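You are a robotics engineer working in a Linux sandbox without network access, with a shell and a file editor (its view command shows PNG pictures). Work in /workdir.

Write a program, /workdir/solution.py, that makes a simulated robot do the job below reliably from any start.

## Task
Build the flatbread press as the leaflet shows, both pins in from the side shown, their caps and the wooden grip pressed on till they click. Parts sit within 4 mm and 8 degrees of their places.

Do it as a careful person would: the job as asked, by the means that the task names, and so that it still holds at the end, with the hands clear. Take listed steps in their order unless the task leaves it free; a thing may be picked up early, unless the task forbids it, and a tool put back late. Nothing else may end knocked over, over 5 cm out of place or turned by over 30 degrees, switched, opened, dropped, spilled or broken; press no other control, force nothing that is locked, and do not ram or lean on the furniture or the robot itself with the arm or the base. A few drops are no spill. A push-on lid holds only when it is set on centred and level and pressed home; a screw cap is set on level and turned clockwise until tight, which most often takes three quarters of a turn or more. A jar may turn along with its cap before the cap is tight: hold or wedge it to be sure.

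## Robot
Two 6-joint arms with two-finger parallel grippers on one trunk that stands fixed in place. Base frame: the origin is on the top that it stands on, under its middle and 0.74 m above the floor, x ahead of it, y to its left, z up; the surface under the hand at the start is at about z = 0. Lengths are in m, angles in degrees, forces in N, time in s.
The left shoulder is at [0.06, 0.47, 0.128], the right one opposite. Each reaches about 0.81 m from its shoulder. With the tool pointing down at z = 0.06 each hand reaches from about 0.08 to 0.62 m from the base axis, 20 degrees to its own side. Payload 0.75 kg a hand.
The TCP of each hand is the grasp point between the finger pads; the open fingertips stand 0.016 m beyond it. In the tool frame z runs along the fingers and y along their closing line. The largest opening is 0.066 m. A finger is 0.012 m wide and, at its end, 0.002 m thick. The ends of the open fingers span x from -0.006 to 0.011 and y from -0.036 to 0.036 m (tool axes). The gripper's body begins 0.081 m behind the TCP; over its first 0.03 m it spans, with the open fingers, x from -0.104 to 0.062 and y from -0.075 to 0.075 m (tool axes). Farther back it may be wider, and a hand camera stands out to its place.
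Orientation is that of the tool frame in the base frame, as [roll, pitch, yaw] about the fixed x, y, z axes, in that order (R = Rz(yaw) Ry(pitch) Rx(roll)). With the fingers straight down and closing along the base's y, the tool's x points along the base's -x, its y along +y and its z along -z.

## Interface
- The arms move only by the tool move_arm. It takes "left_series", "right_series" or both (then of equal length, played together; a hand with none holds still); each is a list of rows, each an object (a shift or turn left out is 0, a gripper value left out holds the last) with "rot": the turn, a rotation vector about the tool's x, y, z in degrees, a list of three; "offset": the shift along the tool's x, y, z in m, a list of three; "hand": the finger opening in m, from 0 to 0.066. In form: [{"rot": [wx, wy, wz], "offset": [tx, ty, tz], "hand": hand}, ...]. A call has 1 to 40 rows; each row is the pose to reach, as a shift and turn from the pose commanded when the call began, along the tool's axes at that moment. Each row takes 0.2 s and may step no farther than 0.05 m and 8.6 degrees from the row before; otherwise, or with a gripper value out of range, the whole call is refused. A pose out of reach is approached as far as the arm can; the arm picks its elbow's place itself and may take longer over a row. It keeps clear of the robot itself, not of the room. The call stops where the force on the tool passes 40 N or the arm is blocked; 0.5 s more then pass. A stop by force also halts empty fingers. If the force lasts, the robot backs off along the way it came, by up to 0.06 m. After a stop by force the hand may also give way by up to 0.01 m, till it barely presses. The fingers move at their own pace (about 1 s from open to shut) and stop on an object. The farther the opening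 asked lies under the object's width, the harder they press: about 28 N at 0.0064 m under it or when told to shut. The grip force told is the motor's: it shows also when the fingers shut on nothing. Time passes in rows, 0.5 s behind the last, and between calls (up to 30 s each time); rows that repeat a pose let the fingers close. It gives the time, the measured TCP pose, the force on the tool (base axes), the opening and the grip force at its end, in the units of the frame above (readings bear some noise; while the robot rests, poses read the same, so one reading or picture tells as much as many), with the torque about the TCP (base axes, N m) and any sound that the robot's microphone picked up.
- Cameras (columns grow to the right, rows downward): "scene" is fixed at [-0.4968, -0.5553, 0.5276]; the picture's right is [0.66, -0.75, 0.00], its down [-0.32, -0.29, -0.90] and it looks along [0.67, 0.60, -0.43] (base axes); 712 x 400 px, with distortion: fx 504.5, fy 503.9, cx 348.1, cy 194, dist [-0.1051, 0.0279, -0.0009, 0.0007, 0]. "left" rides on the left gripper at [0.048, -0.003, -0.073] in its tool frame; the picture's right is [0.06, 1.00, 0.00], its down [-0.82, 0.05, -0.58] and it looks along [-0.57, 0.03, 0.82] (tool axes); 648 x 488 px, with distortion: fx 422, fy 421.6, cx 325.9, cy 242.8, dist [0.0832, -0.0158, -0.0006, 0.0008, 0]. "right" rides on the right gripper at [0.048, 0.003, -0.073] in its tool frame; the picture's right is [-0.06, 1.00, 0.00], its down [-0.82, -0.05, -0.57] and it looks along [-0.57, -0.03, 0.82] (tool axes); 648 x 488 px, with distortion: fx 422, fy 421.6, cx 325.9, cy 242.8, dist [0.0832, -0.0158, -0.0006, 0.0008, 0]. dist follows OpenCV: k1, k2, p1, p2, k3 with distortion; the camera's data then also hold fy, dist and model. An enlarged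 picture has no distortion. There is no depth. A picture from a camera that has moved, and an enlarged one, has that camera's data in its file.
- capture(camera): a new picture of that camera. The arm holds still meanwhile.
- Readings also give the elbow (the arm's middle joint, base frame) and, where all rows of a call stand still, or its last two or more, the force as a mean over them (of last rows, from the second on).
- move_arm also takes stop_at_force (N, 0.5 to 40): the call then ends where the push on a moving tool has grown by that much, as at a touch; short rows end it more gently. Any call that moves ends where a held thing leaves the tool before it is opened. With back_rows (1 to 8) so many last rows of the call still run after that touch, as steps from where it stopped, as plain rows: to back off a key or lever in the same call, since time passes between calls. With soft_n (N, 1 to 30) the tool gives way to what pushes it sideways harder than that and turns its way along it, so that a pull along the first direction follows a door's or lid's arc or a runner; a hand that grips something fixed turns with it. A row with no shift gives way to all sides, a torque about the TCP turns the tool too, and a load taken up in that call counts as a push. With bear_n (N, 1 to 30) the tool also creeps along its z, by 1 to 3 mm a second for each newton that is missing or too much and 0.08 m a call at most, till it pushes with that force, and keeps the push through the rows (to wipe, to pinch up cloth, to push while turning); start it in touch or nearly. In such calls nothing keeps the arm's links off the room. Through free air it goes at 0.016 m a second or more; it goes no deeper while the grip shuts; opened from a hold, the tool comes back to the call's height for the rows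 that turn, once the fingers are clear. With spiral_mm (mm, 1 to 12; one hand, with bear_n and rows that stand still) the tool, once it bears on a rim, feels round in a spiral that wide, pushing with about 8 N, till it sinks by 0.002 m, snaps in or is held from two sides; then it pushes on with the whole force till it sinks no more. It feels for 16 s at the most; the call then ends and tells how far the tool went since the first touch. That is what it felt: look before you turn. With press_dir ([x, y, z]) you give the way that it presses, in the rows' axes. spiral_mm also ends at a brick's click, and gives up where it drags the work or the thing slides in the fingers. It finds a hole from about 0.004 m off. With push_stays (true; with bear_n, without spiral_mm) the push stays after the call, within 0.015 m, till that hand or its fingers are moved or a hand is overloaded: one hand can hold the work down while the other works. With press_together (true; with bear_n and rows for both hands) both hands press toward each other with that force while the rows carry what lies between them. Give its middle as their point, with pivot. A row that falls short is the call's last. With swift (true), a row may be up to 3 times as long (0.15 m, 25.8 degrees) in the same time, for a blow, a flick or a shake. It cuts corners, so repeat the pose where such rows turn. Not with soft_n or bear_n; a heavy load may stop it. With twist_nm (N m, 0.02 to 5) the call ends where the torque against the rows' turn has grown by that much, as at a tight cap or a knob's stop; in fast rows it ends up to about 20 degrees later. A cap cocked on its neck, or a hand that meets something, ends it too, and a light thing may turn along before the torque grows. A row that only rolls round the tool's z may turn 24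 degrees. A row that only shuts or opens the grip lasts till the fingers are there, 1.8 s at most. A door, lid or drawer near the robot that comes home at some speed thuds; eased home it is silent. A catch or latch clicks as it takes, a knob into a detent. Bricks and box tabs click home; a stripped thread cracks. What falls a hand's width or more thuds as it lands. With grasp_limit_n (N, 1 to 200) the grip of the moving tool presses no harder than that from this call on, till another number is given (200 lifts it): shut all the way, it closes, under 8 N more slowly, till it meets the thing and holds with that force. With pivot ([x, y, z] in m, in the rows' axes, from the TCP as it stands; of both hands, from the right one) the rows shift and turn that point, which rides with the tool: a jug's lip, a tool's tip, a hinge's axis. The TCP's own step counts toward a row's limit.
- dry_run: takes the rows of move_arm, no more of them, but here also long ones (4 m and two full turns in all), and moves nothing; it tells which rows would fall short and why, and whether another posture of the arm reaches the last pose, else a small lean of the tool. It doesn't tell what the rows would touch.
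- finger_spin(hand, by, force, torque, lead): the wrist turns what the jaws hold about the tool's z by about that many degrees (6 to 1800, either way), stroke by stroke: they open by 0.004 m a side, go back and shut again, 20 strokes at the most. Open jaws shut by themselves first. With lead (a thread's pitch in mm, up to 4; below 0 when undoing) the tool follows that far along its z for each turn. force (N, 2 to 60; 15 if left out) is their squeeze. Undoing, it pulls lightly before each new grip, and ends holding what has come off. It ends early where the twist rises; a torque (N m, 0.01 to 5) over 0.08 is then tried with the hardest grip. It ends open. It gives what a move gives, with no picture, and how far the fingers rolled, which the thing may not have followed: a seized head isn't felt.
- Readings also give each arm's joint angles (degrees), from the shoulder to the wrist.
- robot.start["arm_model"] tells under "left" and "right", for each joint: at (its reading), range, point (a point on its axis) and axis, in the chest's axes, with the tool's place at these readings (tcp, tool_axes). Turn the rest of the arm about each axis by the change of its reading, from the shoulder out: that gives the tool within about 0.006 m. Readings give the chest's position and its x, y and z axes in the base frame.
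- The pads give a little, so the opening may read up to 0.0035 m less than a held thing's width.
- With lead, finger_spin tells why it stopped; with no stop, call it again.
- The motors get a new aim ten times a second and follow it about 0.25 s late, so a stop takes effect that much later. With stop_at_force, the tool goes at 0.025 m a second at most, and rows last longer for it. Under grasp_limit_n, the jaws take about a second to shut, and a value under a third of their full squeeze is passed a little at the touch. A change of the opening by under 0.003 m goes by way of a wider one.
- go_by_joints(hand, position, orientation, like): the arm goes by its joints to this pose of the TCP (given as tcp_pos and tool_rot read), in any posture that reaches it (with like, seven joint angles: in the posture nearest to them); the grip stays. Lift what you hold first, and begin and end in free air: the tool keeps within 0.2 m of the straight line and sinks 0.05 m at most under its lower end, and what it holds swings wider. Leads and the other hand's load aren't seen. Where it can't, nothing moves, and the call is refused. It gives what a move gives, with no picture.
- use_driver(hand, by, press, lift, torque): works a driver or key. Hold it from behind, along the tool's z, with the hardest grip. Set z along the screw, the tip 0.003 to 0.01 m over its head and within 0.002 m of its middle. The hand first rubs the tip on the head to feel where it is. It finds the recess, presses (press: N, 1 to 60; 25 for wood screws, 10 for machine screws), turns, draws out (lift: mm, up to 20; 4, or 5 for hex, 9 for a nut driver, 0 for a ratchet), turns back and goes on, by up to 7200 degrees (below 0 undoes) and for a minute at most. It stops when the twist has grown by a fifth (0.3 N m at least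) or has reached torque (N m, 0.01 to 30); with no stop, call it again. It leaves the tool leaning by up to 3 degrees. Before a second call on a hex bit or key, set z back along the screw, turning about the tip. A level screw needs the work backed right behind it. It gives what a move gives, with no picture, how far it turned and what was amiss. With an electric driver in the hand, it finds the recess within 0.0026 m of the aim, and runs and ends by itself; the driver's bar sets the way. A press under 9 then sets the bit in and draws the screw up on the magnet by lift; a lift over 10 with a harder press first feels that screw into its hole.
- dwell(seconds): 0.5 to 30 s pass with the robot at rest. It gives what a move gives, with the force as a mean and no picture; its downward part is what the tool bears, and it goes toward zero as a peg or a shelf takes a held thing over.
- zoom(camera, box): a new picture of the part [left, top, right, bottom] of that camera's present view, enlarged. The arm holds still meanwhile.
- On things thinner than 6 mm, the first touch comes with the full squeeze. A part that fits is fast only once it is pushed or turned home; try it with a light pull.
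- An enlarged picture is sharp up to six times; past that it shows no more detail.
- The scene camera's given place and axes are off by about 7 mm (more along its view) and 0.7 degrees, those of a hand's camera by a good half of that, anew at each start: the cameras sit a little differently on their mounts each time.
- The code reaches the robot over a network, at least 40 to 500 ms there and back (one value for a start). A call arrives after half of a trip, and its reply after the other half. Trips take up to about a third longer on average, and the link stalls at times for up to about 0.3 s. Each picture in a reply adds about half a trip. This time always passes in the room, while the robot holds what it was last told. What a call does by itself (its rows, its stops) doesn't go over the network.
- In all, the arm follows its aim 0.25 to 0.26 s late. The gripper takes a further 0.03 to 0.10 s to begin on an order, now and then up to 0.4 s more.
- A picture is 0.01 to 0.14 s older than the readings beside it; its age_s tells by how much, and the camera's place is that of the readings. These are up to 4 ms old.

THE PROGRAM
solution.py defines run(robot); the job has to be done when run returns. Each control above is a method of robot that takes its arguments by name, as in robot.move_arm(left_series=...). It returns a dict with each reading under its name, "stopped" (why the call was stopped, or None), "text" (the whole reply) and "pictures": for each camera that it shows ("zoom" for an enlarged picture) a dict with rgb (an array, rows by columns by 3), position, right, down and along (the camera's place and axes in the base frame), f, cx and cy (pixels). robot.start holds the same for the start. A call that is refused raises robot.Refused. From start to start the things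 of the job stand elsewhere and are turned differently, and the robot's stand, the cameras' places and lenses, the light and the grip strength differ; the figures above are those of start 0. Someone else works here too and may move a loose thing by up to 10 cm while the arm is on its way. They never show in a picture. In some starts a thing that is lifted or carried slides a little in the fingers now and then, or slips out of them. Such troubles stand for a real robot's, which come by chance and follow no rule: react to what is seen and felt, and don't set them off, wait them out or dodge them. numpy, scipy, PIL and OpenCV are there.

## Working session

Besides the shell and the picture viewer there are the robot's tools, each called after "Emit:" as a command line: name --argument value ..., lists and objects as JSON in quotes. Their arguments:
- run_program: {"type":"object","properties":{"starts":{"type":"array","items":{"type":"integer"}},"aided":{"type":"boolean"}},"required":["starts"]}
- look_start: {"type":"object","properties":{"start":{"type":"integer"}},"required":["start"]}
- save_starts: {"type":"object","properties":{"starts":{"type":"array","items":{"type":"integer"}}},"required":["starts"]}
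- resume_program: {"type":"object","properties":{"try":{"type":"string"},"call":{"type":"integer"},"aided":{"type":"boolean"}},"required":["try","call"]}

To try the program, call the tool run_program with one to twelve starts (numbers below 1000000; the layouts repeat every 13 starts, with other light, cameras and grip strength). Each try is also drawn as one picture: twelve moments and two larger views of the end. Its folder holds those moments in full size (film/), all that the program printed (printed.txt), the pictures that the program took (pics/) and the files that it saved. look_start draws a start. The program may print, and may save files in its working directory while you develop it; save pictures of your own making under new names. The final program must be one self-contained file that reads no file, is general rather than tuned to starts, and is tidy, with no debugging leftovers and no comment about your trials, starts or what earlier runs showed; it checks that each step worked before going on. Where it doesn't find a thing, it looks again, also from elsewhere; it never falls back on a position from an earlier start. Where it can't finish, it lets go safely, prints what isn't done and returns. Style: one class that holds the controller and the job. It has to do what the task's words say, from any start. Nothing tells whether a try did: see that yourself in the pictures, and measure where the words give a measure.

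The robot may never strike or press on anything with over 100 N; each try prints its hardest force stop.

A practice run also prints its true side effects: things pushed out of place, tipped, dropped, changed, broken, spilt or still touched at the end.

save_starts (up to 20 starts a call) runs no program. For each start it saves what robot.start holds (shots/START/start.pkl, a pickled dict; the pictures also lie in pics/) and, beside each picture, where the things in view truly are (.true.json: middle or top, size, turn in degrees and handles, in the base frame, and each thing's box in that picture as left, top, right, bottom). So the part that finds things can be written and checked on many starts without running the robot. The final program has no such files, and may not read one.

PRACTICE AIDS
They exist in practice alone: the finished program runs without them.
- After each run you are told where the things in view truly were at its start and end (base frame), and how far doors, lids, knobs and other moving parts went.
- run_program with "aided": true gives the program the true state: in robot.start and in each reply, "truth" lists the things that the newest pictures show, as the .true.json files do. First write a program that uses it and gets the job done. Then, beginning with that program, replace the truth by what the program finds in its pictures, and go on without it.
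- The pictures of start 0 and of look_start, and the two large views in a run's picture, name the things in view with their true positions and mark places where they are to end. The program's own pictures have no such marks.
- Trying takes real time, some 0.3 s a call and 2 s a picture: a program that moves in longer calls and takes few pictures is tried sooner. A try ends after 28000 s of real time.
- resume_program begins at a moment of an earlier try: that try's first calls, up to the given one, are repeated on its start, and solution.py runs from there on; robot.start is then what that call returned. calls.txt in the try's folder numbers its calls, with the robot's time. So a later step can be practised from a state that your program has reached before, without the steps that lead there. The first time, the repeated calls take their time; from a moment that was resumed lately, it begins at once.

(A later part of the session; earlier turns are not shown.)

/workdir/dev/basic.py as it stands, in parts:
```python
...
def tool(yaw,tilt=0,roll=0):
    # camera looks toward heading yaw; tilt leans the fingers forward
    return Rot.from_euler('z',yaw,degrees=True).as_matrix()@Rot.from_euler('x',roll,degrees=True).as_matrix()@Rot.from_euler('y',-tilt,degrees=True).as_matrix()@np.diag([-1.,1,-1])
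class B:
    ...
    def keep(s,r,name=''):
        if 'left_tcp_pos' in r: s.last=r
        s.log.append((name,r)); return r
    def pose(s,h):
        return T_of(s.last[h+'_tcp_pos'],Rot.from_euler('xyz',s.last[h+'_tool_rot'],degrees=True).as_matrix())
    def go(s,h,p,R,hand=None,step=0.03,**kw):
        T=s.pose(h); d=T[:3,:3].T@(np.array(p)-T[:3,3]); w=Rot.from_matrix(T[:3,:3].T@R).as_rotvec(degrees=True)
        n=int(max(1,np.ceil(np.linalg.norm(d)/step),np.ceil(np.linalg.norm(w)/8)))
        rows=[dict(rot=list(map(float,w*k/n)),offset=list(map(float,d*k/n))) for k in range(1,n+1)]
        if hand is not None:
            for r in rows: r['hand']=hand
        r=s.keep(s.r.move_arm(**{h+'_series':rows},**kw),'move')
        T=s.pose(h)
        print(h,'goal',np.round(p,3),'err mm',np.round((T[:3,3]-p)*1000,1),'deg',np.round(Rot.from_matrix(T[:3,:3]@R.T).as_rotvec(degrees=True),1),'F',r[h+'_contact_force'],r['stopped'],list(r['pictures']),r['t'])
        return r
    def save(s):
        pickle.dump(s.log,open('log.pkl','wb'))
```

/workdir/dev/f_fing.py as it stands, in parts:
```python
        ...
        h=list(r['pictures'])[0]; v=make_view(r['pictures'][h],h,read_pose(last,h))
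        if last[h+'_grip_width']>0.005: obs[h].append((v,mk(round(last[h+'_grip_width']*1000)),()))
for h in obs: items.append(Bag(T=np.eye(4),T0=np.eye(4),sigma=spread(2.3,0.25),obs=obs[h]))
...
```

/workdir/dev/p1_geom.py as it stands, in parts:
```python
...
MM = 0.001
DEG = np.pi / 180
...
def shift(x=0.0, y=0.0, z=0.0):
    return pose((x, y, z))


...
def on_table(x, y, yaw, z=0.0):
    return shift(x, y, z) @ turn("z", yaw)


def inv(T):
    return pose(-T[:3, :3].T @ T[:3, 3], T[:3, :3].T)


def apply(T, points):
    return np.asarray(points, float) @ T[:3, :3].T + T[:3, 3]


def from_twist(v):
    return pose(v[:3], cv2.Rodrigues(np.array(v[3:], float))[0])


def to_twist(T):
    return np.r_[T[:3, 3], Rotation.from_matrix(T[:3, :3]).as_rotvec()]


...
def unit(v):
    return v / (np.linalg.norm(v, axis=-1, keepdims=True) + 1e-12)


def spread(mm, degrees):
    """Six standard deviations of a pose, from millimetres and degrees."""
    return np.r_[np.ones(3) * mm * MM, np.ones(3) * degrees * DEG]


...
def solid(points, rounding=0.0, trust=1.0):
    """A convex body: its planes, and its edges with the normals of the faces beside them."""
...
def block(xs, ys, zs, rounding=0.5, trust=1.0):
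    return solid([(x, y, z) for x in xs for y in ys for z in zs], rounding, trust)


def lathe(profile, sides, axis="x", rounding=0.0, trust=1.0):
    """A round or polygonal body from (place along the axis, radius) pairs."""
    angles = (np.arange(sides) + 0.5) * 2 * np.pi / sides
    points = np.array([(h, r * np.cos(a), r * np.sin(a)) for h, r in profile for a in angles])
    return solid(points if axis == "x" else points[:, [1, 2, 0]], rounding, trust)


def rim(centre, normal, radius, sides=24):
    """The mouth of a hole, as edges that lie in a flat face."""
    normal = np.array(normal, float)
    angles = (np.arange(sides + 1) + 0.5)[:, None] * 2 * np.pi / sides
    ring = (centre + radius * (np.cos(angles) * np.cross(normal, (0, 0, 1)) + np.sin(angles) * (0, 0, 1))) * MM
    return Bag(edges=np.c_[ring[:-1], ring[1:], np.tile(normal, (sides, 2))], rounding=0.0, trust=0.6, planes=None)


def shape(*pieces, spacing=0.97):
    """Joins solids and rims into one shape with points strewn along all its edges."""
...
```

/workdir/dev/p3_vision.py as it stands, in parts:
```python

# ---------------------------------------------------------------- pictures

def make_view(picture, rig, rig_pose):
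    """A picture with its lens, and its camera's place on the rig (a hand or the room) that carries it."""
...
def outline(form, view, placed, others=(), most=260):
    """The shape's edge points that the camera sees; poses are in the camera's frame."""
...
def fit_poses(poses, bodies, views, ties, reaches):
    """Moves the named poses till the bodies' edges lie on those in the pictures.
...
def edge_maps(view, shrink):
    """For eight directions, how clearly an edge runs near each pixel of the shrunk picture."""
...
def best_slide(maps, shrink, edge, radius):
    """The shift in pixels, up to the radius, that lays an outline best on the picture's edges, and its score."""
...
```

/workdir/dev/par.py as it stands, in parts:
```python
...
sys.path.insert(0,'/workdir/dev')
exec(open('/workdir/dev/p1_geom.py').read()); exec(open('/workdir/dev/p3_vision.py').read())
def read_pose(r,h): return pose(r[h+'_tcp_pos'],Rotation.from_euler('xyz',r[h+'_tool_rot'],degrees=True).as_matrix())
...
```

View /tmp/m.png

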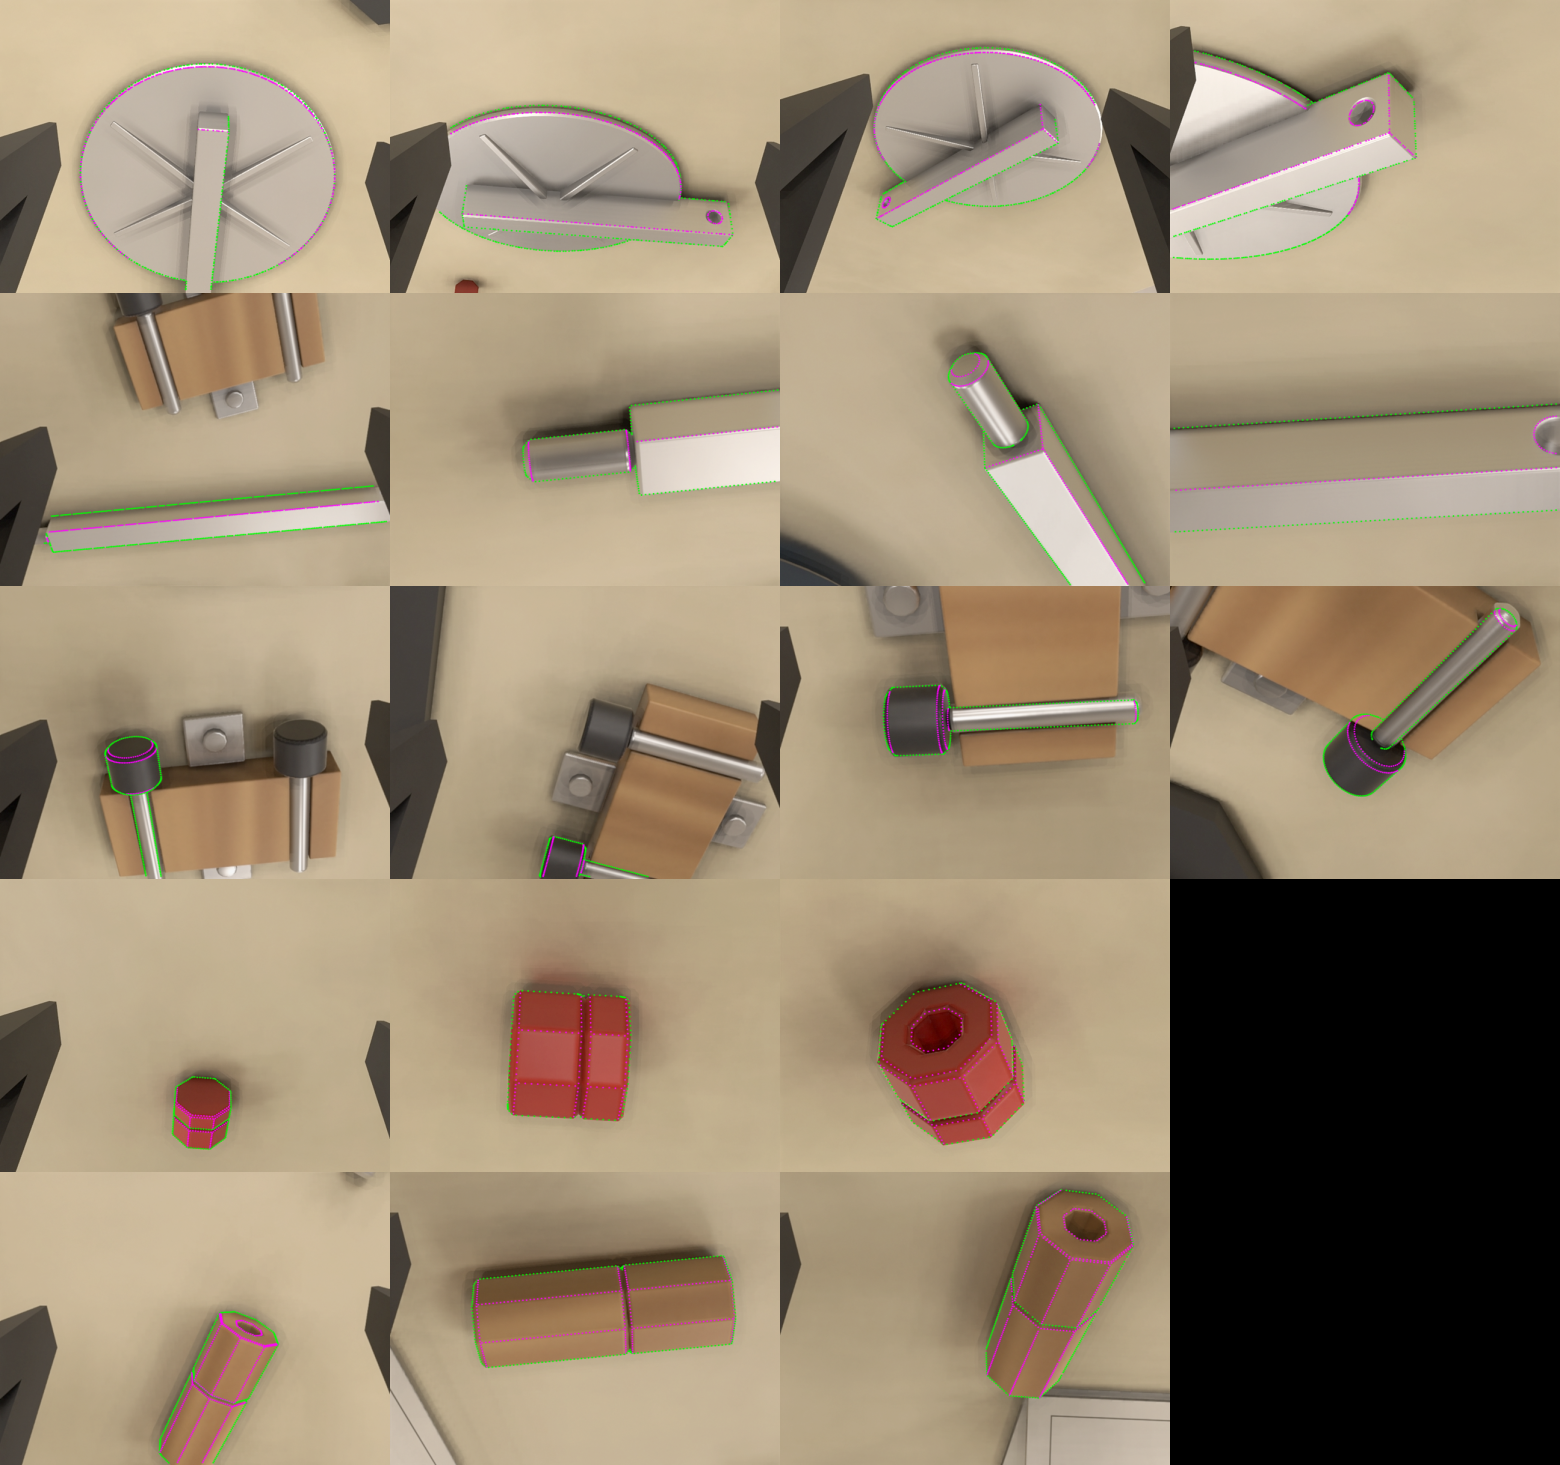

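```bash
cd /workdir; cat > dev/p2_arm.py <<'EOF'


# ---------------------------------------------------------------- arm kinematics

def read_pose(reply, hand):
    return pose(reply[hand + "_tcp_pos"], Rotation.from_euler("xyz", reply[hand + "_tool_rot"], degrees=True).as_matrix())


def make_chain(start, hand):
    """The arm's six working joints as lines in the base frame, at the start's readings."""
    model = start["arm_model"][hand]
    chest = pose(start["chest position"], np.array(start["chest axes"]).T)
    used = [k for k, (low, high) in enumerate(model["range"]) if high > low]
    return Bag(used=used, at=np.array(model["at"])[used] * DEG, limits=np.array(model["range"])[used] * DEG,
               points=apply(chest, np.array(model["point"])[used]),
               axes=unit(np.array(model["axis"])[used] @ chest[:3, :3].T), tool=read_pose(start, hand))


def forward(chain, joints):
    """The tool's pose, and its twist (in its own axes) for a turn of each joint."""
    T, points, axes = np.eye(4), [], []
    for point, axis, angle in zip(chain.points, chain.axes, joints - chain.at):
        points.append(apply(T, point))
        axes.append(T[:3, :3] @ axis)
        R = cv2.Rodrigues(axis * angle)[0]
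        T = T @ pose(point - R @ point, R)
    T = T @ chain.tool
    return T, np.c_[np.cross(axes, T[:3, 3] - points) @ T[:3, :3], axes @ T[:3, :3]].T


def solve_joints(chain, goal, joints, rounds=25):
    """Joint angles near the given ones that put the tool at the goal, or None."""
    for _ in range(rounds):
        T, J = forward(chain, joints)
        error = to_twist(inv(T) @ goal)
        if np.abs(error).max() < 2e-5:
            return joints
        step = np.linalg.solve(J.T @ J + 1e-6 * np.eye(6), J.T @ error)
        joints = joints + step / max(1, np.abs(step).max() / 0.4)
    return None
EOF
sed -i "s#exec(open('/workdir/dev/p3_vision.py').read())#exec(open('/workdir/dev/p2_arm.py').read()); exec(open('/workdir/dev/p3_vision.py').read())#; /^def read_pose/d" dev/par.py
cat > solution.py <<'EOF'
import sys; sys.path.insert(0,'/workdir/dev')
from basic import B,tool
exec(open('/workdir/dev/par.py').read())
def run(robot):
    b=B(robot); b.keep(robot.start,'start')
    base=[t for t in robot.start['truth'] if t['name']=='press base'][0]; c=np.array(base['centre'])
    def look(h,target,yaw,tilt,dist,roll=0):
        R=tool(yaw,tilt,roll); al=R@np.array([-0.57,0,0.82]); cam=np.array(target)-al*dist
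        p=cam-R@np.array([0.048,0,-0.073])
        r=b.go(h,p,R); r=b.keep(robot.capture(camera=h),'cap')
        t=[t for t in r['truth'] if t['name']=='press base']
        if t: c[:]=t[0]['centre']
    def steps(h,seq,pic):
        ch=make_chain(robot.start,h)
        for k,s in enumerate(seq):
            q=np.array(b.last[h+'_joint angles'])[ch.used]*DEG
            J=forward(ch,q)[1]; dq=np.ones(6)*s*DEG; tw=J@dq
            r=b.keep(robot.move_arm(**{h+'_series':[dict(offset=list(map(float,tw[:3])),rot=list(map(float,tw[3:]/DEG)))]}),('step',h,s))
            if k%pic==pic-1: b.keep(robot.capture(camera=h),'cap')
    for h,s in (('right',1),('left',-1)):
        b.go('left' if s>0 else 'right',[0.3,0.33*s,0.22],tool(0,0))
        look(h,c,90*s,10,0.26)
        steps(h,[0.25]*12+[-0.25]*16+[0.25]*12,2)
        b.keep(robot.dwell(seconds=5),('step',h,0))
        steps(h,[-2.5,0.5,0.5,0.5,0.5,0.5,0.5,-3,3,-1,-1,-1],3)
        for yaw,tilt,dist,roll in ((90,0,0.3,0),(60,20,0.24,0),(120,20,0.24,0),(90,30,0.26,0),(30,0,0.26,20),(150,0,0.26,-20),(90,-15,0.28,0),(100,10,0.22,25),(80,10,0.22,-25),(45,10,0.3,0),(135,10,0.3,0),(90,10,0.36,0)):
            look(h,c,yaw*s,tilt,dist,roll*s)
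    b.save()
EOF
```

```text
(no output)
```

Emit:
run_program --starts '[2,16]' --aided true

```text
start 2: the program crashed; ended at 58 s after 74 calls; force stops 0; side effects: none; picture: runs/006_start2/film.png
truly, at the start (base frame, m): press base middle [0.194, -0.005, 0.033], turned 87.0 degrees; press plate middle [0.123, -0.289, 0.013], turned -104.0 degrees; press lever middle [0.127, 0.145, 0.008], turned 97.0 degrees; hinge pin middle [0.242, 0.326, 0.016], turned 180.0 degrees; hinge pin middle [0.178, 0.326, 0.016], turned 180.0 degrees; wooden grip middle [-0.041, 0.261, 0.012], turned 124.0 degrees; pin cap middle [0.262, -0.176, 0.01], turned -166.0 degrees; pin cap middle [0.324, -0.174, 0.01], turned -159.0 degrees
truly, at the end (base frame, m): press base middle [0.194, -0.005, 0.033], turned 87.0 degrees; press plate middle [0.123, -0.289, 0.013], turned -104.0 degrees; press lever middle [0.127, 0.145, 0.008], turned 97.0 degrees; hinge pin middle [0.242, 0.326, 0.016], turned 180.0 degrees; hinge pin middle [0.178, 0.326, 0.016], turned 180.0 degrees; wooden grip middle [-0.041, 0.261, 0.012], turned 124.0 degrees; pin cap middle [0.262, -0.176, 0.01], turned -166.0 degrees; pin cap middle [0.324, -0.174, 0.01], turned -159.0 degrees; leaflet middle [-0.182, -0.048, 0.133], turned 89.0 degrees
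left goal [0.3  0.33 0.22] err mm [ 1.3 -2.4  1. ] deg [-0.   0.1  0.2] F [6.4, -4.8, 2.9] None [] 1.4
right goal [ 0.194 -0.128  0.154] err mm [ 3.4  0.3 -0.6] deg [-0.3 -0.4 -0.5] F [4.1, 8.3, 0.8] None [] 4.5
Traceback (most recent call last):
  File "solution.py", line 25, in run
    steps(h,[-2.5,0.5,0.5,0.5,0.5,0.5,0.5,-3,3,-1,-1,-1],3)
    ~~~~~^^^^^^^^^^^^^^^^^^^^^^^^^^^^^^^^^^^^^^^^^^^^^^^^^^
  File "solution.py", line 18, in steps
    r=b.keep(robot.move_arm(**{h+'_series':[dict(offset=list(map(float,tw[:3])),rot=list(map(float,tw[3:]/DEG)))]}),('step',h,s))
             ~~~~~~~~~~~~~~^^^^^^^^^^^^^^^^^^^^^^^^^^^^^^^^^^^^^^^^^^^^^^^^^^^^^^^^^^^^^^^^^^^^^^^^^^^^^^^^^^^^^^^^
Refused: row 1 steps farther than a row can; nothing moved

start 16: the program crashed; ended at 49 s after 74 calls; force stops 0; side effects: none; picture: runs/006_start16/film.png
truly, at the start (base frame, m): press base middle [0.191, -0.023, 0.033], turned -96.0 degrees; press plate middle [0.26, 0.329, 0.013], turned -103.0 degrees; press lever middle [0.124, -0.165, 0.008], turned -100.0 degrees; hinge pin middle [0.058, -0.276, 0.016], turned 0.0 degrees; wooden grip middle [0.341, -0.208, 0.012], turned -97.0 degrees; pin cap middle [0.03, 0.128, 0.01], turned -42.0 degrees; pin cap middle [0.147, 0.188, 0.01], turned -20.0 degrees
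truly, at the end (base frame, m): press base middle [0.191, -0.023, 0.033], turned -96.0 degrees; press plate middle [0.26, 0.329, 0.013], turned -103.0 degrees; press lever middle [0.124, -0.165, 0.008], turned -100.0 degrees; hinge pin middle [0.058, -0.276, 0.016], turned 0.0 degrees; wooden grip middle [0.341, -0.208, 0.012], turned -97.0 degrees; pin cap middle [0.03, 0.128, 0.01], turned -42.0 degrees; pin cap middle [0.147, 0.188, 0.01], turned -20.0 degrees; leaflet middle [0.512, 0.0, 0.133], turned -93.0 degrees
left goal [0.3  0.33 0.22] err mm [ 3.2  0.4 -0.6] deg [ 0.6  0.3 -0. ] F [6.6, -4.4, 2.9] None [] 1.8
right goal [ 0.191 -0.146  0.154] err mm [ 1.1 -6.8 -4.2] deg [-1.3 -0.5 -0.4] F [-3.9, -6.2, -2.2] None [] 4.9
Traceback (most recent call last):
  File "solution.py", line 25, in run
    steps(h,[-2.5,0.5,0.5,0.5,0.5,0.5,0.5,-3,3,-1,-1,-1],3)
    ~~~~~^^^^^^^^^^^^^^^^^^^^^^^^^^^^^^^^^^^^^^^^^^^^^^^^^^
  File "solution.py", line 18, in steps
    r=b.keep(robot.move_arm(**{h+'_series':[dict(offset=list(map(float,tw[:3])),rot=list(map(float,tw[3:]/DEG)))]}),('step',h,s))
             ~~~~~~~~~~~~~~^^^^^^^^^^^^^^^^^^^^^^^^^^^^^^^^^^^^^^^^^^^^^^^^^^^^^^^^^^^^^^^^^^^^^^^^^^^^^^^^^^^^^^^^
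Refused: row 1 steps farther than a row can; nothing moved
```

```bash
cd /workdir; python3 - <<'EOF'
s=open('solution.py').read()
s=s.replace("[dict(offset=list(map(float,tw[:3])),rot=list(map(float,tw[3:]/DEG)))]","[dict(offset=list(map(float,tw[:3]*a)),rot=list(map(float,tw[3:]*a/DEG))) for a in ((1,) if abs(s)<1.5 else (.33,.67,1))]")
s=s.replace("def run(robot):\n    b=B(robot);","def run(robot):\n    b=B(robot)\n    try: go(robot,b)\n    finally: b.save()\ndef go(robot,b):\n   ")
open('solution.py','w').write(s)
s=open('dev/basic.py').read()
s=s.replace("        print(h,'goal'","        if r['stopped']: print(h,'goal'")
open('dev/basic.py','w').write(s)
EOF
```

```text
(no output)
```

Emit:
run_program --starts '[2,16]' --aided true

```text
start 2: the program ran to its end; ended at 189 s after 208 calls; force stops 0; side effects: none; picture: runs/007_start2/film.png
truly, at the start (base frame, m): press base middle [0.194, -0.005, 0.033], turned 87.0 degrees; press plate middle [0.123, -0.289, 0.013], turned -104.0 degrees; press lever middle [0.127, 0.145, 0.008], turned 97.0 degrees; hinge pin middle [0.242, 0.326, 0.016], turned 180.0 degrees; hinge pin middle [0.178, 0.326, 0.016], turned 180.0 degrees; wooden grip middle [-0.041, 0.261, 0.012], turned 124.0 degrees; pin cap middle [0.262, -0.176, 0.01], turned -166.0 degrees; pin cap middle [0.324, -0.174, 0.01], turned -159.0 degrees
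truly, at the end (base frame, m): press base middle [0.194, -0.005, 0.033], turned 87.0 degrees; press plate middle [0.123, -0.289, 0.013], turned -104.0 degrees; press lever middle [0.127, 0.145, 0.008], turned 97.0 degrees; hinge pin middle [0.242, 0.326, 0.016], turned 180.0 degrees; hinge pin middle [0.178, 0.326, 0.016], turned 180.0 degrees; wooden grip middle [-0.041, 0.261, 0.012], turned 124.0 degrees; pin cap middle [0.262, -0.176, 0.01], turned -166.0 degrees; pin cap middle [0.324, -0.174, 0.01], turned -159.0 degrees

start 16: the program ran to its end; ended at 162 s after 208 calls; force stops 0; side effects: none; picture: runs/007_start16/film.png
truly, at the start (base frame, m): press base middle [0.191, -0.023, 0.033], turned -96.0 degrees; press plate middle [0.26, 0.329, 0.013], turned -103.0 degrees; press lever middle [0.124, -0.165, 0.008], turned -100.0 degrees; hinge pin middle [0.058, -0.276, 0.016], turned 0.0 degrees; wooden grip middle [0.341, -0.208, 0.012], turned -97.0 degrees; pin cap middle [0.03, 0.128, 0.01], turned -42.0 degrees; pin cap middle [0.147, 0.188, 0.01], turned -20.0 degrees
truly, at the end (base frame, m): press base middle [0.191, -0.023, 0.033], turned -96.0 degrees; press plate middle [0.26, 0.329, 0.013], turned -103.0 degrees; press lever middle [0.124, -0.165, 0.008], turned -100.0 degrees; hinge pin middle [0.058, -0.276, 0.016], turned 0.0 degrees; hinge pin middle [0.122, -0.276, 0.016], turned 0.0 degrees; wooden grip middle [0.341, -0.208, 0.012], turned -97.0 degrees; pin cap middle [0.03, 0.128, 0.01], turned -42.0 degrees; pin cap middle [0.147, 0.188, 0.01], turned -20.0 degrees; leaflet middle [0.512, 0.0, 0.133], turned -93.0 degrees
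```

```bash
cd /workdir; ls runs; cat > dev/a_steps.py <<'EOF'
exec(open('/workdir/dev/par.py').read())
import glob
np.set_printoptions(suppress=True,linewidth=200)
L=pickle.load(open(sys.argv[1]+'/log.pkl','rb')); st=L[0][1]; h0=sys.argv[2]
ch=make_chain(st,h0); cum=0; q0=None
for n,r in L:
    if n=='move' and q0 is None: last=r
    if type(n) is tuple and n[1]==h0:
        if q0 is None: q0=solve_joints(ch,read_pose(last,h0),np.array(last[h0+'_joint angles'])[ch.used]*DEG)
        cum+=n[2]; T=read_pose(r,h0); q=solve_joints(ch,T,q0); J=forward(ch,q)[1]
        tau=J.T@np.r_[T[:3,:3].T@r[h0+'_contact_force'],T[:3,:3].T@r[h0+'_moment']]
        print('%5.2f'%cum,((q-q0)/DEG).round(2),tau.round(2))
EOF
python3 dev/a_steps.py runs/007_start2 right
```

```text
002_start1
003_start3
004_start3
005_start3
006_start16
006_start2
007_start16
007_start2
 0.25 [ 0.37 -0.11  0.48  0.12 -0.1  -0.1 ] [-0.31 -0.13 -2.88 -0.15 -1.87 -0.07]
 0.50 [ 0.62 -0.12  0.75  0.31  0.15  0.05] [ 0.04 -0.41 -2.29 -0.05 -1.41 -0.12]
 0.75 [ 1.1  -0.1   1.22  0.43  0.26  0.44] [-0.25 -0.54 -1.95 -0.23 -1.07 -0.14]
 1.00 [ 1.19 -0.16  1.39  0.84  0.74  0.37] [-0.12 -0.49 -0.32 -0.22 -0.01 -0.13]
 1.25 [ 1.35 -0.09  1.87  1.18  0.64  0.56] [-0.47 -0.88 -0.97 -0.33 -0.11 -0.09]
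 1.50 [1.4  0.15 2.21 1.72 0.92 0.47] [-0.05 -0.69  0.07 -0.18  0.33 -0.11]
 1.75 [2.04 0.25 2.38 1.73 0.94 1.19] [-0.1  -1.26 -1.18  0.01 -0.21 -0.06]
 2.00 [2.08 0.62 2.7  2.19 1.27 1.32] [-0.66 -0.88 -0.74 -0.34 -0.1  -0.06]
 2.25 [2.29 0.78 2.85 2.41 1.46 1.54] [-0.27 -1.17 -1.13 -0.26 -0.15 -0.14]
 2.50 [2.48 1.11 3.12 2.62 1.66 1.84] [-0.31 -0.96 -0.62 -0.12  0.05 -0.06]
 2.75 [2.65 1.37 3.36 2.94 2.02 1.89] [-0.18 -1.16 -1.2  -0.19 -0.25 -0.12]
 3.00 [3.07 1.69 3.58 2.93 2.28 2.33] [-0.11 -1.03 -0.63 -0.18  0.08 -0.13]
 2.75 [3.08 1.73 3.57 3.03 2.29 2.4 ] [ 0.05 -0.2   0.38 -0.02  0.44  0.06]
 2.50 [3.03 1.74 3.52 2.62 1.98 2.19] [ 0.33  0.32 -0.75  0.29 -0.58  0.09]
 2.25 [2.95 1.75 3.51 2.56 1.87 2.02] [0.24 1.   0.74 0.22 0.05 0.11]
 2.00 [2.6  1.51 3.46 2.4  1.28 1.6 ] [-0.09  1.12 -0.03  0.15 -0.49  0.15]
 1.75 [2.31 1.52 3.07 2.32 1.33 1.36] [ 0.25  1.49  1.    0.24 -0.07  0.12]
 1.50 [2.22 1.21 3.07 1.68 0.76 1.31] [ 0.29  1.68  0.9   0.21 -0.17  0.09]
 1.25 [1.97 1.05 2.66 1.53 0.64 1.14] [ 0.54  1.79  1.21  0.4  -0.07  0.13]
 1.00 [1.75 0.87 2.33 1.39 0.47 1.  ] [0.41 1.91 1.4  0.3  0.03 0.12]
 0.75 [1.57 0.57 2.12 1.31 0.19 0.76] [ 0.59  1.52  0.8   0.42 -0.27  0.13]
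 0.50 [ 1.37  0.38  1.69  0.79 -0.02  0.6 ] [ 0.31  1.46  0.65  0.25 -0.23  0.13]
 0.25 [ 0.92  0.21  1.52  0.82 -0.32  0.06] [-0.03  1.73  1.05  0.05 -0.18  0.12]
 0.00 [ 0.93 -0.2   1.52  0.22 -0.8   0.06] [-0.05  1.74  1.31  0.08  0.11  0.09]
-0.25 [ 0.51 -0.38  1.12  0.26 -0.86 -0.44] [0.21 1.79 1.26 0.18 0.08 0.09]
-0.50 [ 0.03 -0.55  0.73  0.28 -1.06 -0.98] [0.23 1.53 1.39 0.19 0.16 0.12]
-0.75 [-0.06 -0.95  0.57 -0.25 -1.28 -1.  ] [ 0.16  1.49  0.25  0.15 -0.49  0.1 ]
-1.00 [-0.35 -1.38  0.54 -0.23 -1.82 -1.43] [ 0.45  1.5   0.41  0.28 -0.34  0.09]
-0.75 [-0.48 -1.39  0.51 -0.15 -1.86 -1.59] [-0.2   0.7  -0.33 -0.17 -0.68  0.01]
-0.50 [-0.42 -1.43  0.58  0.05 -1.24 -1.44] [ 0.16  0.38  0.33  0.04 -0.05  0.02]
-0.25 [-0.35 -1.4   0.56  0.24 -1.17 -1.45] [-0.41 -0.75 -1.36 -0.36 -0.61 -0.15]
 0.00 [-0.   -1.32  0.84  0.51 -0.96 -0.86] [-0.46 -0.78 -0.29 -0.25  0.16 -0.1 ]
 0.25 [ 0.19 -0.94  0.91  0.68 -0.56 -0.39] [ 0.07 -0.59 -0.28  0.01  0.06  0.07]
 0.50 [ 0.64 -0.72  0.99  0.92 -0.22 -0.26] [-0.26 -1.21 -1.3  -0.26 -0.31 -0.13]
 0.75 [ 0.97 -0.3   1.26  0.98  0.09 -0.  ] [ 0.05 -1.12 -0.28 -0.04  0.31 -0.14]
 1.00 [ 1.01 -0.15  1.67  1.51 -0.15  0.08] [-0.1  -0.99 -0.88 -0.1  -0.1  -0.06]
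 1.25 [1.14 0.08 1.66 1.77 0.49 0.2 ] [ 0.16 -1.09 -0.92 -0.02 -0.12 -0.08]
 1.50 [1.64 0.42 1.79 1.81 0.77 0.77] [-0.28 -1.   -1.12 -0.17 -0.3  -0.09]
 1.75 [1.74 0.59 2.1  2.15 1.06 0.82] [-0.54 -1.15 -1.15 -0.39 -0.22 -0.13]
 2.00 [1.96 0.83 2.51 2.62 1.11 1.02] [ 0.07 -1.41 -1.41 -0.03 -0.25 -0.11]
 2.00 [2.31 0.94 2.57 2.48 1.17 1.42] [-0.19 -0.65 -0.11 -0.11  0.27 -0.09]
-0.50 [ 0.14 -0.04  0.68  0.51 -1.42 -1.2 ] [0.58 1.65 1.24 0.35 0.15 0.11]
 0.00 [ 0.08 -0.11  0.65  0.57 -1.4  -0.79] [-0.28 -0.18 -0.92 -0.29 -0.5  -0.16]
 0.50 [ 0.46 -0.13  0.68  1.48 -0.82 -0.61] [-0.24 -1.23 -1.31 -0.24 -0.26 -0.11]
 1.00 [ 1.18  0.33  1.35  1.88 -0.39  0.07] [-0.29 -1.24 -1.37 -0.24 -0.37 -0.11]
 1.50 [1.33 0.83 2.02 2.51 0.09 0.1 ] [-0.01 -1.05 -1.16 -0.09 -0.31 -0.1 ]
 2.00 [2.08 1.23 2.41 2.97 0.63 0.74] [-0.12 -1.2  -1.53 -0.18 -0.45 -0.18]
 2.50 [2.34 2.06 2.77 3.59 1.12 1.13] [-0.36 -0.96 -1.15 -0.24 -0.36 -0.1 ]
-0.50 [-0.14  0.59  0.75  1.25 -2.27 -1.65] [0.56 1.49 0.92 0.33 0.03 0.1 ]
 2.50 [2.19 3.11 2.57 4.23 0.14 0.29] [-0.25 -1.27 -1.17 -0.25 -0.2  -0.14]
 1.50 [ 1.88  3.16  2.55  3.62 -0.97  0.06] [0.07 1.99 1.6  0.11 0.09 0.15]
 0.50 [ 1.1   2.27  1.47  2.42 -2.03 -0.53] [ 0.64  1.51  0.83  0.46 -0.12  0.14]
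-0.50 [-0.32  1.29  0.65  2.15 -3.14 -2.49] [-0.18  1.78  0.98  0.06 -0.1   0.16]
```

```bash
cd /workdir; cat > dev/p4_parts.py <<'EOF'


# ---------------------------------------------------------------- the parts and the hand (mm)
# Each part's x is its working direction: to the low fork, the lug, the peg, the tip or the bore's mouth.

FORK = 96.8
LOW_HOLE, HIGH_HOLE, LUG_HOLE = 34.7, 54.1, 14.7


def base_shape():
    pieces = [lathe([(8, 78), (10, 80), (18, 80), (20, 78)], 96, "z", trust=0.6)]
    for end, height in ((1, LOW_HOLE), (-1, HIGH_HOLE)):
        pieces.append(block((end * 70, end * 108), (-15.7, 15.7), (8.5, 18), trust=0.3))
        for side in (1, -1):
            pieces.append(block((end * 85, end * 108.6), (side * 9, side * 19.9), (8, height + 11.8)))
            pieces.append(rim((end * FORK, side * 19.9, height), (0, side, 0), 4.5))
    return shape(*pieces)


def plate_shape():
    return shape(lathe([(0, 75.5), (0.5, 76), (4.4, 76), (4.9, 75.5)], 96, "z"), block((-50.3, 106.8), (-8, 8), (3, 26)),
                 *[rim((FORK, 8 * side, LUG_HOLE), (0, side, 0), 4.5) for side in (1, -1)])


def lever_shape():
    return shape(block((-10.6, 209.4), (-8, 8), (-8, 8)), lathe([(209.4, 3.7), (210.8, 5.1), (234, 5.1), (235.4, 3.7)], 32),
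                 *[rim((0, 8 * side, 0), (0, side, 0), 4.6) for side in (1, -1)])


def pin_shape():
    return shape(lathe([(-8, 8.6), (-6.6, 10), (6.6, 10), (8, 8.6)], 32), lathe([(8, 2.8), (9, 3.8), (61, 3.8), (62, 2.8)], 32))


def socket_shape(half, groove, radius, bore, chamfer):
    """An eight-sided cap or grip: a solid piece and a bored piece with a groove between them."""
    pieces = [lathe([(a, radius - c), (a + c, radius), (b - c, radius), (b, radius - c)], 8)
              for a, b, c in ((-half, groove, chamfer), (groove, half, 0.7))]
    return shape(*pieces, rim((half, 0, 0), (1, 0, 0), bore, 8))


def finger_shape(opening, spacing=50):
    """Both fingers at an opening in metres, in the tool's frame."""
    pieces = []
    for side in (1, -1):
        tip = [(x, side * (opening / MM / 2 + y), 16) for x in (-3.9, 6) for y in (-0.1, 1.8)]
        root = [(x, side * (opening / MM / 2 + y), -45) for x in (-26.6, 18) for y in (6.3, 29)]
        knuckle = [(x, side * (opening / MM / 2 + y), z) for y in (9, 45) for x, z in ((16, -33), (25, -45), (25, -70), (0, -70))]
        pieces += [solid(tip + root), solid(knuckle, trust=0.0)]
    return shape(*pieces, spacing=spacing)


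SHAPES = {"base": base_shape(), "plate": plate_shape(), "lever": lever_shape(), "pin": pin_shape(),
          "cap": socket_shape(9, -2.2, 10.55, 4.45, 0.6), "grip": socket_shape(34, 6.6, 13, 5.75, 1.4)}
EOF
echo "exec(open('/workdir/dev/p4_parts.py').read())" >> dev/par.py
cat >> dev/par.py <<'EOF'
def calib(v,h,w):
    F=finger_shape(w,0.97); F.trust=F.trust*(F.core[:,2]>-0.03); F.sharp[:]=False
    best=None
    for z in (0,-6,6):
        r=fit_poses({h:np.eye(4),'f':shift(-0.7*z*MM,0,z*MM)},[('f',F,None)],[v],[(h,None,np.eye(4),spread(.01,.01)),('f',None,np.eye(4),spread(4,.25))],[8,5,3,2,1])
        if best is None or r.match['f']>best.match['f']: best=r
    return best.poses['f'],best.match['f']
EOF
cat > dev/a_true.py <<'EOF'
exec(open('/workdir/dev/par.py').read())
np.set_printoptions(suppress=True,linewidth=200)
run=sys.argv[1]; L=pickle.load(open(run+'/log.pkl','rb')); st=L[0][1]
cal={}
for h in('left','right'):
    cal[h],m=calib(make_view(st['pictures'][h],h,read_pose(st,h)),h,st[h+'_grip_width']); print(h,(to_twist(cal[h])*1000).round(1),m)
t=[t for t in st['truth'] if t['name']=='press base'][0]; W=on_table(*t['centre'][:2],t['yaw']+90)
FF=finger_shape(0.066); f=SHAPES['base']; out=[]; rng=np.random.default_rng(0); D={h:np.eye(4) for h in cal}
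for n,r in L[1:]:
    if n!='cap': last=r; ln=n; continue
    h=list(r['pictures'])[0]; Tr=read_pose(last,h); v=make_view(r['pictures'][h],h,Tr)
    v0=make_view(st['pictures'][h],h,read_pose(st,h))
    Tc=Tr@v.mount@inv(v0.mount); v.mount=inv(cal[h])@v0.mount
    T=inv(Tc@D[h])@W; cam=inv(v.mount); e=outline(f,v,cam@T,[(FF,cam,0.001)]); sc=v.focal[0]*MM/0.26
    d,s=best_slide(edge_maps(v,1.5),1.5,e,25*sc)
    T=v.mount@pose(rotation=cv2.Rodrigues(np.array([-d[1],d[0],0.])/v.focal[0])[0])@cam@T; best=None
    for k in range(6):
        T1=T@from_twist(rng.normal(size=6)*spread(2,2)*(k>0))
        rr=fit_poses({h:np.eye(4),'f':T1},[('f',f,None),(h,FF,0.001)],[v],[(h,None,np.eye(4),spread(.01,.01)),('f',None,T,spread(8,3))],[6,4,3,2,1])
        if best is None or rr.match['f']>best.match['f']: best=rr
    Tt=W@inv(best.poses['f']); D[h]=inv(Tc)@Tt
    out.append(dict(h=h,n=ln,Tr=Tr,Tc=Tc,Tt=Tt,r={k:x for k,x in last.items() if k!='pictures'},m=best.match['f'],cov=best.covariance['f'],W=W))
    tw=to_twist(D[h]); print(h[0],ln if type(ln) is str else ln[2],last[h+'_joint angles'],(tw[:3]*1000).round(1),(tw[3:]/DEG).round(2),round(best.match['f'],2),(to_twist(inv(Tr)@Tc)[:3]*1000).round(1)) if len(sys.argv)>2 and h==sys.argv[2] else 0
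pickle.dump(({k:x for k,x in st.items() if k!='pictures'},out),open(run+'/true.pkl','wb'))
EOF
(python3 dev/a_true.py runs/007_start16 > /tmp/o2 &) ; time python3 dev/a_true.py runs/007_start2 right; cat /tmp/o2
```

```text
left [ 6.5 -4.4 -8.8  5.8  2.1 24.7] 0.8858695652173914
right [ 3.7 -1.3 -4.2 -3.2 -1.4 -4.9] 1.0
r move [66.2, -2.0, 0.0, 107.5, 3.9, 65.8, -24.6] [-1.5 -2.1  0.8] [ 2.26  0.5  -2.7 ] 0.91 [ 1.  -0.6 -0.2]
r 0.25 [66.7, -2.1, 0.0, 108.2, 4.2, 66.0, -24.6] [-1.4 -2.7  0.5] [ 2.2   0.58 -2.71] 0.87 [ 0.8 -0.7 -0.3]
r 0.25 [67.3, -2.2, 0.0, 108.8, 4.7, 66.6, -24.2] [-1.6 -2.3 -0.1] [ 2.27  0.77 -2.75] 0.86 [ 0.6 -0.8 -0.4]
r 0.25 [67.6, -1.8, 0.0, 109.6, 5.6, 66.8, -24.1] [-1.6 -2.  -0.7] [ 2.34  0.96 -2.69] 0.86 [ 0.5 -0.6 -0.4]
r 0.25 [68.2, -1.4, 0.0, 110.1, 6.0, 67.2, -23.3] [-1.6 -1.9 -1.3] [ 2.39  1.01 -2.6 ] 0.87 [ 1.4 -0.7 -0.3]
r 0.25 [68.7, -0.9, 0.0, 110.6, 6.5, 67.5, -22.7] [-1.3 -2.1 -1.5] [ 2.31  1.06 -2.63] 0.9 [ 0.9 -0.8 -0.4]
r 0.25 [69.2, -0.3, 0.0, 111.0, 6.8, 68.2, -22.2] [-1.1 -2.6 -1.4] [ 2.35  1.02 -2.64] 0.88 [ 0.5 -0.7 -0.4]
r -0.25 [69.2, -0.3, 0.0, 111.0, 6.4, 67.8, -22.3] [-1.1 -2.4 -1.4] [ 2.35  1.02 -2.69] 0.89 [ 0.7 -1.2 -0.4]
r -0.25 [68.7, -0.5, 0.0, 110.9, 6.3, 67.1, -23.0] [-1.1 -1.9 -1.2] [ 2.41  1.02 -2.63] 0.87 [ 0.4 -1.1 -0.5]
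r -0.25 [68.4, -0.8, 0.0, 110.6, 5.5, 66.6, -23.2] [-1.5 -2.4 -1. ] [ 2.31  0.99 -2.74] 0.89 [ 0.7 -0.6 -0.4]
r -0.25 [67.9, -1.1, 0.0, 109.7, 5.3, 66.4, -23.6] [-1.5 -2.6 -0.6] [ 2.31  0.91 -2.8 ] 0.88 [-0.1 -0.8 -1.2]
r -0.25 [67.5, -1.6, 0.0, 109.1, 4.7, 65.8, -24.1] [-1.4 -2.3  0.1] [ 2.27  0.74 -2.79] 0.86 [-0.2 -1.  -1.2]
r -0.25 [67.1, -2.2, 0.0, 108.9, 4.1, 65.1, -24.6] [-1.8 -2.1 -0.3] [ 2.17  0.75 -2.66] 0.88 [ 0.4 -0.9 -0.5]
r -0.25 [66.2, -2.5, 0.0, 108.1, 4.1, 64.8, -25.5] [-1.3 -1.8  0.5] [ 2.21  0.59 -2.67] 0.9 [ 0.2 -1.2 -0.5]
r -0.25 [65.8, -3.4, 0.0, 108.0, 3.7, 64.0, -26.1] [-1.  -1.4  1.3] [ 2.28  0.45 -2.52] 0.88 [ 0.6 -0.9 -0.5]
r 0.25 [65.7, -3.4, 0.0, 108.0, 4.0, 64.6, -26.1] [-1.4 -1.5  0.9] [ 2.29  0.53 -2.55] 0.9 [ 0.8 -0.9 -0.5]
r 0.25 [66.1, -3.4, 0.0, 108.3, 4.4, 64.8, -25.5] [-1.6 -2.2  0.4] [ 2.17  0.53 -2.71] 0.88 [ 1.5 -0.3  0.6]
r 0.25 [66.7, -2.7, 0.0, 108.5, 4.8, 65.6, -24.9] [-1.8 -2.3 -0.1] [ 2.13  0.75 -2.72] 0.89 [ 0.8 -0.9 -0.4]
r 0.25 [67.1, -2.2, 0.0, 109.1, 5.4, 65.8, -24.6] [-1.9 -2.3 -0.1] [ 2.28  0.73 -2.77] 0.84 [ 1.9 -0.5  0.2]
r 0.25 [67.8, -1.6, 0.0, 109.2, 5.7, 66.6, -23.9] [-1.8 -2.  -0.9] [ 2.33  0.92 -2.65] 0.86 [ 0.9 -0.8 -0.1]
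r 0.25 [68.2, -1.2, 0.0, 109.9, 6.5, 66.9, -23.5] [-1.4 -1.7 -1.3] [ 2.36  1.   -2.62] 0.88 [ 0.3 -0.6 -0.2]
r 0.5 [66.6, -2.1, 0.0, 108.1, 5.3, 65.0, -25.2] [-1.5 -2.3  0.4] [ 2.11  0.65 -2.78] 0.86 [ 0.7 -0.8 -0.1]
r 0.5 [68.2, -0.8, 0.0, 109.9, 6.8, 66.5, -23.9] [-1.3 -2.1 -1.4] [ 2.33  1.07 -2.68] 0.9 [ 0.7 -0.8  0. ]
r 3 [68.3, 1.1, 0.0, 110.1, 8.1, 65.9, -24.3] [-1.1 -2.4 -1.3] [ 2.23  1.15 -2.79] 0.9 [ 0.9 -0.6 -0.1]
r -1 [65.8, -0.7, 0.0, 108.1, 6.0, 62.7, -27.1] [-1.1 -2.1  0.8] [ 2.08  0.67 -2.92] 0.88 [ 0.4 -0.7 -0.5]
r move [68.1, 0.7, 0.0, 92.3, 0.0, 85.6, -21.8] [-0.  -1.3  0.1] [ 3.05  0.19 -1.61] 0.87 [ 0.7 -0.5 -0.7]
r move [83.2, -5.4, 0.0, 120.5, -11.0, 47.7, 29.3] [-3.2  3.2 -1. ] [ 0.71 -1.37 -3.4 ] 0.93 [ 0.3 -1.2  0.1]
r move [52.0, 6.4, 0.0, 105.1, 21.4, 62.1, -76.9] [ 1.9 -1.6  3.1] [ 0.47  2.28 -2.71] 0.93 [ 0.6 -0.8 -0.6]
r move [56.8, -11.4, 0.0, 133.2, 28.2, 36.0, -53.6] [ 0.7 -0.1  2.5] [ 0.6   0.96 -3.94] 0.92 [ 0.6 -0.8 -0.4]
r move [71.1, -4.3, 0.0, 109.6, 16.6, 62.0, 34.8] [-0.   1.6  1.6] [ 1.58 -1.42 -2.62] 0.91 [ 0.2 -0.6 -0.4]
r move [63.2, 1.3, 0.0, 102.9, -0.9, 56.4, -85.9] [-0.1 -3.9  0.1] [ 0.68  2.07 -2.91] 0.92 [ 1.3 -0.9  0. ]
r move [73.2, 21.4, 0.0, 64.2, -5.2, 108.2, -18.2] [-1.   0.  -0.4] [ 3.14 -0.1  -0.48] 0.92 [ 0.5 -0.9 -0.4]
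r move [52.7, 21.7, 0.0, 84.6, 24.0, 85.3, -49.3] [ 1.4 -1.9  4.4] [ 2.28  2.1  -1.56] 0.9 [ 0.8 -0.5  0.8]
r move [91.3, 5.0, 0.0, 110.2, -28.7, 62.3, 22.1] [-6.7  0.8 -3.6] [ 1.45 -1.81 -2.77] 0.95 [ 0.8 -1.9  0.1]
r move [90.3, -3.3, 0.0, 105.0, -8.2, 72.9, 46.2] [-3.4  2.9 -1.6] [ 1.   -2.19 -2.29] 0.9 [ 0.4 -0.7 -0.6]
r move [50.7, 12.2, 0.0, 83.3, 11.4, 83.0, -84.2] [ 1.4 -2.2  1.9] [ 0.74  2.92 -1.64] 0.9 [ 1.1 -0.9 -0.8]
r move [59.9, -14.9, 0.0, 107.1, 5.2, 79.3, -31.7] [-0.8 -3.  -1.3] [ 2.44  1.23 -1.86] 0.85 [ 1.6 -0.5 -0.4]
real	0m14.398s
user	0m13.962s
sys	0m0.364s
```

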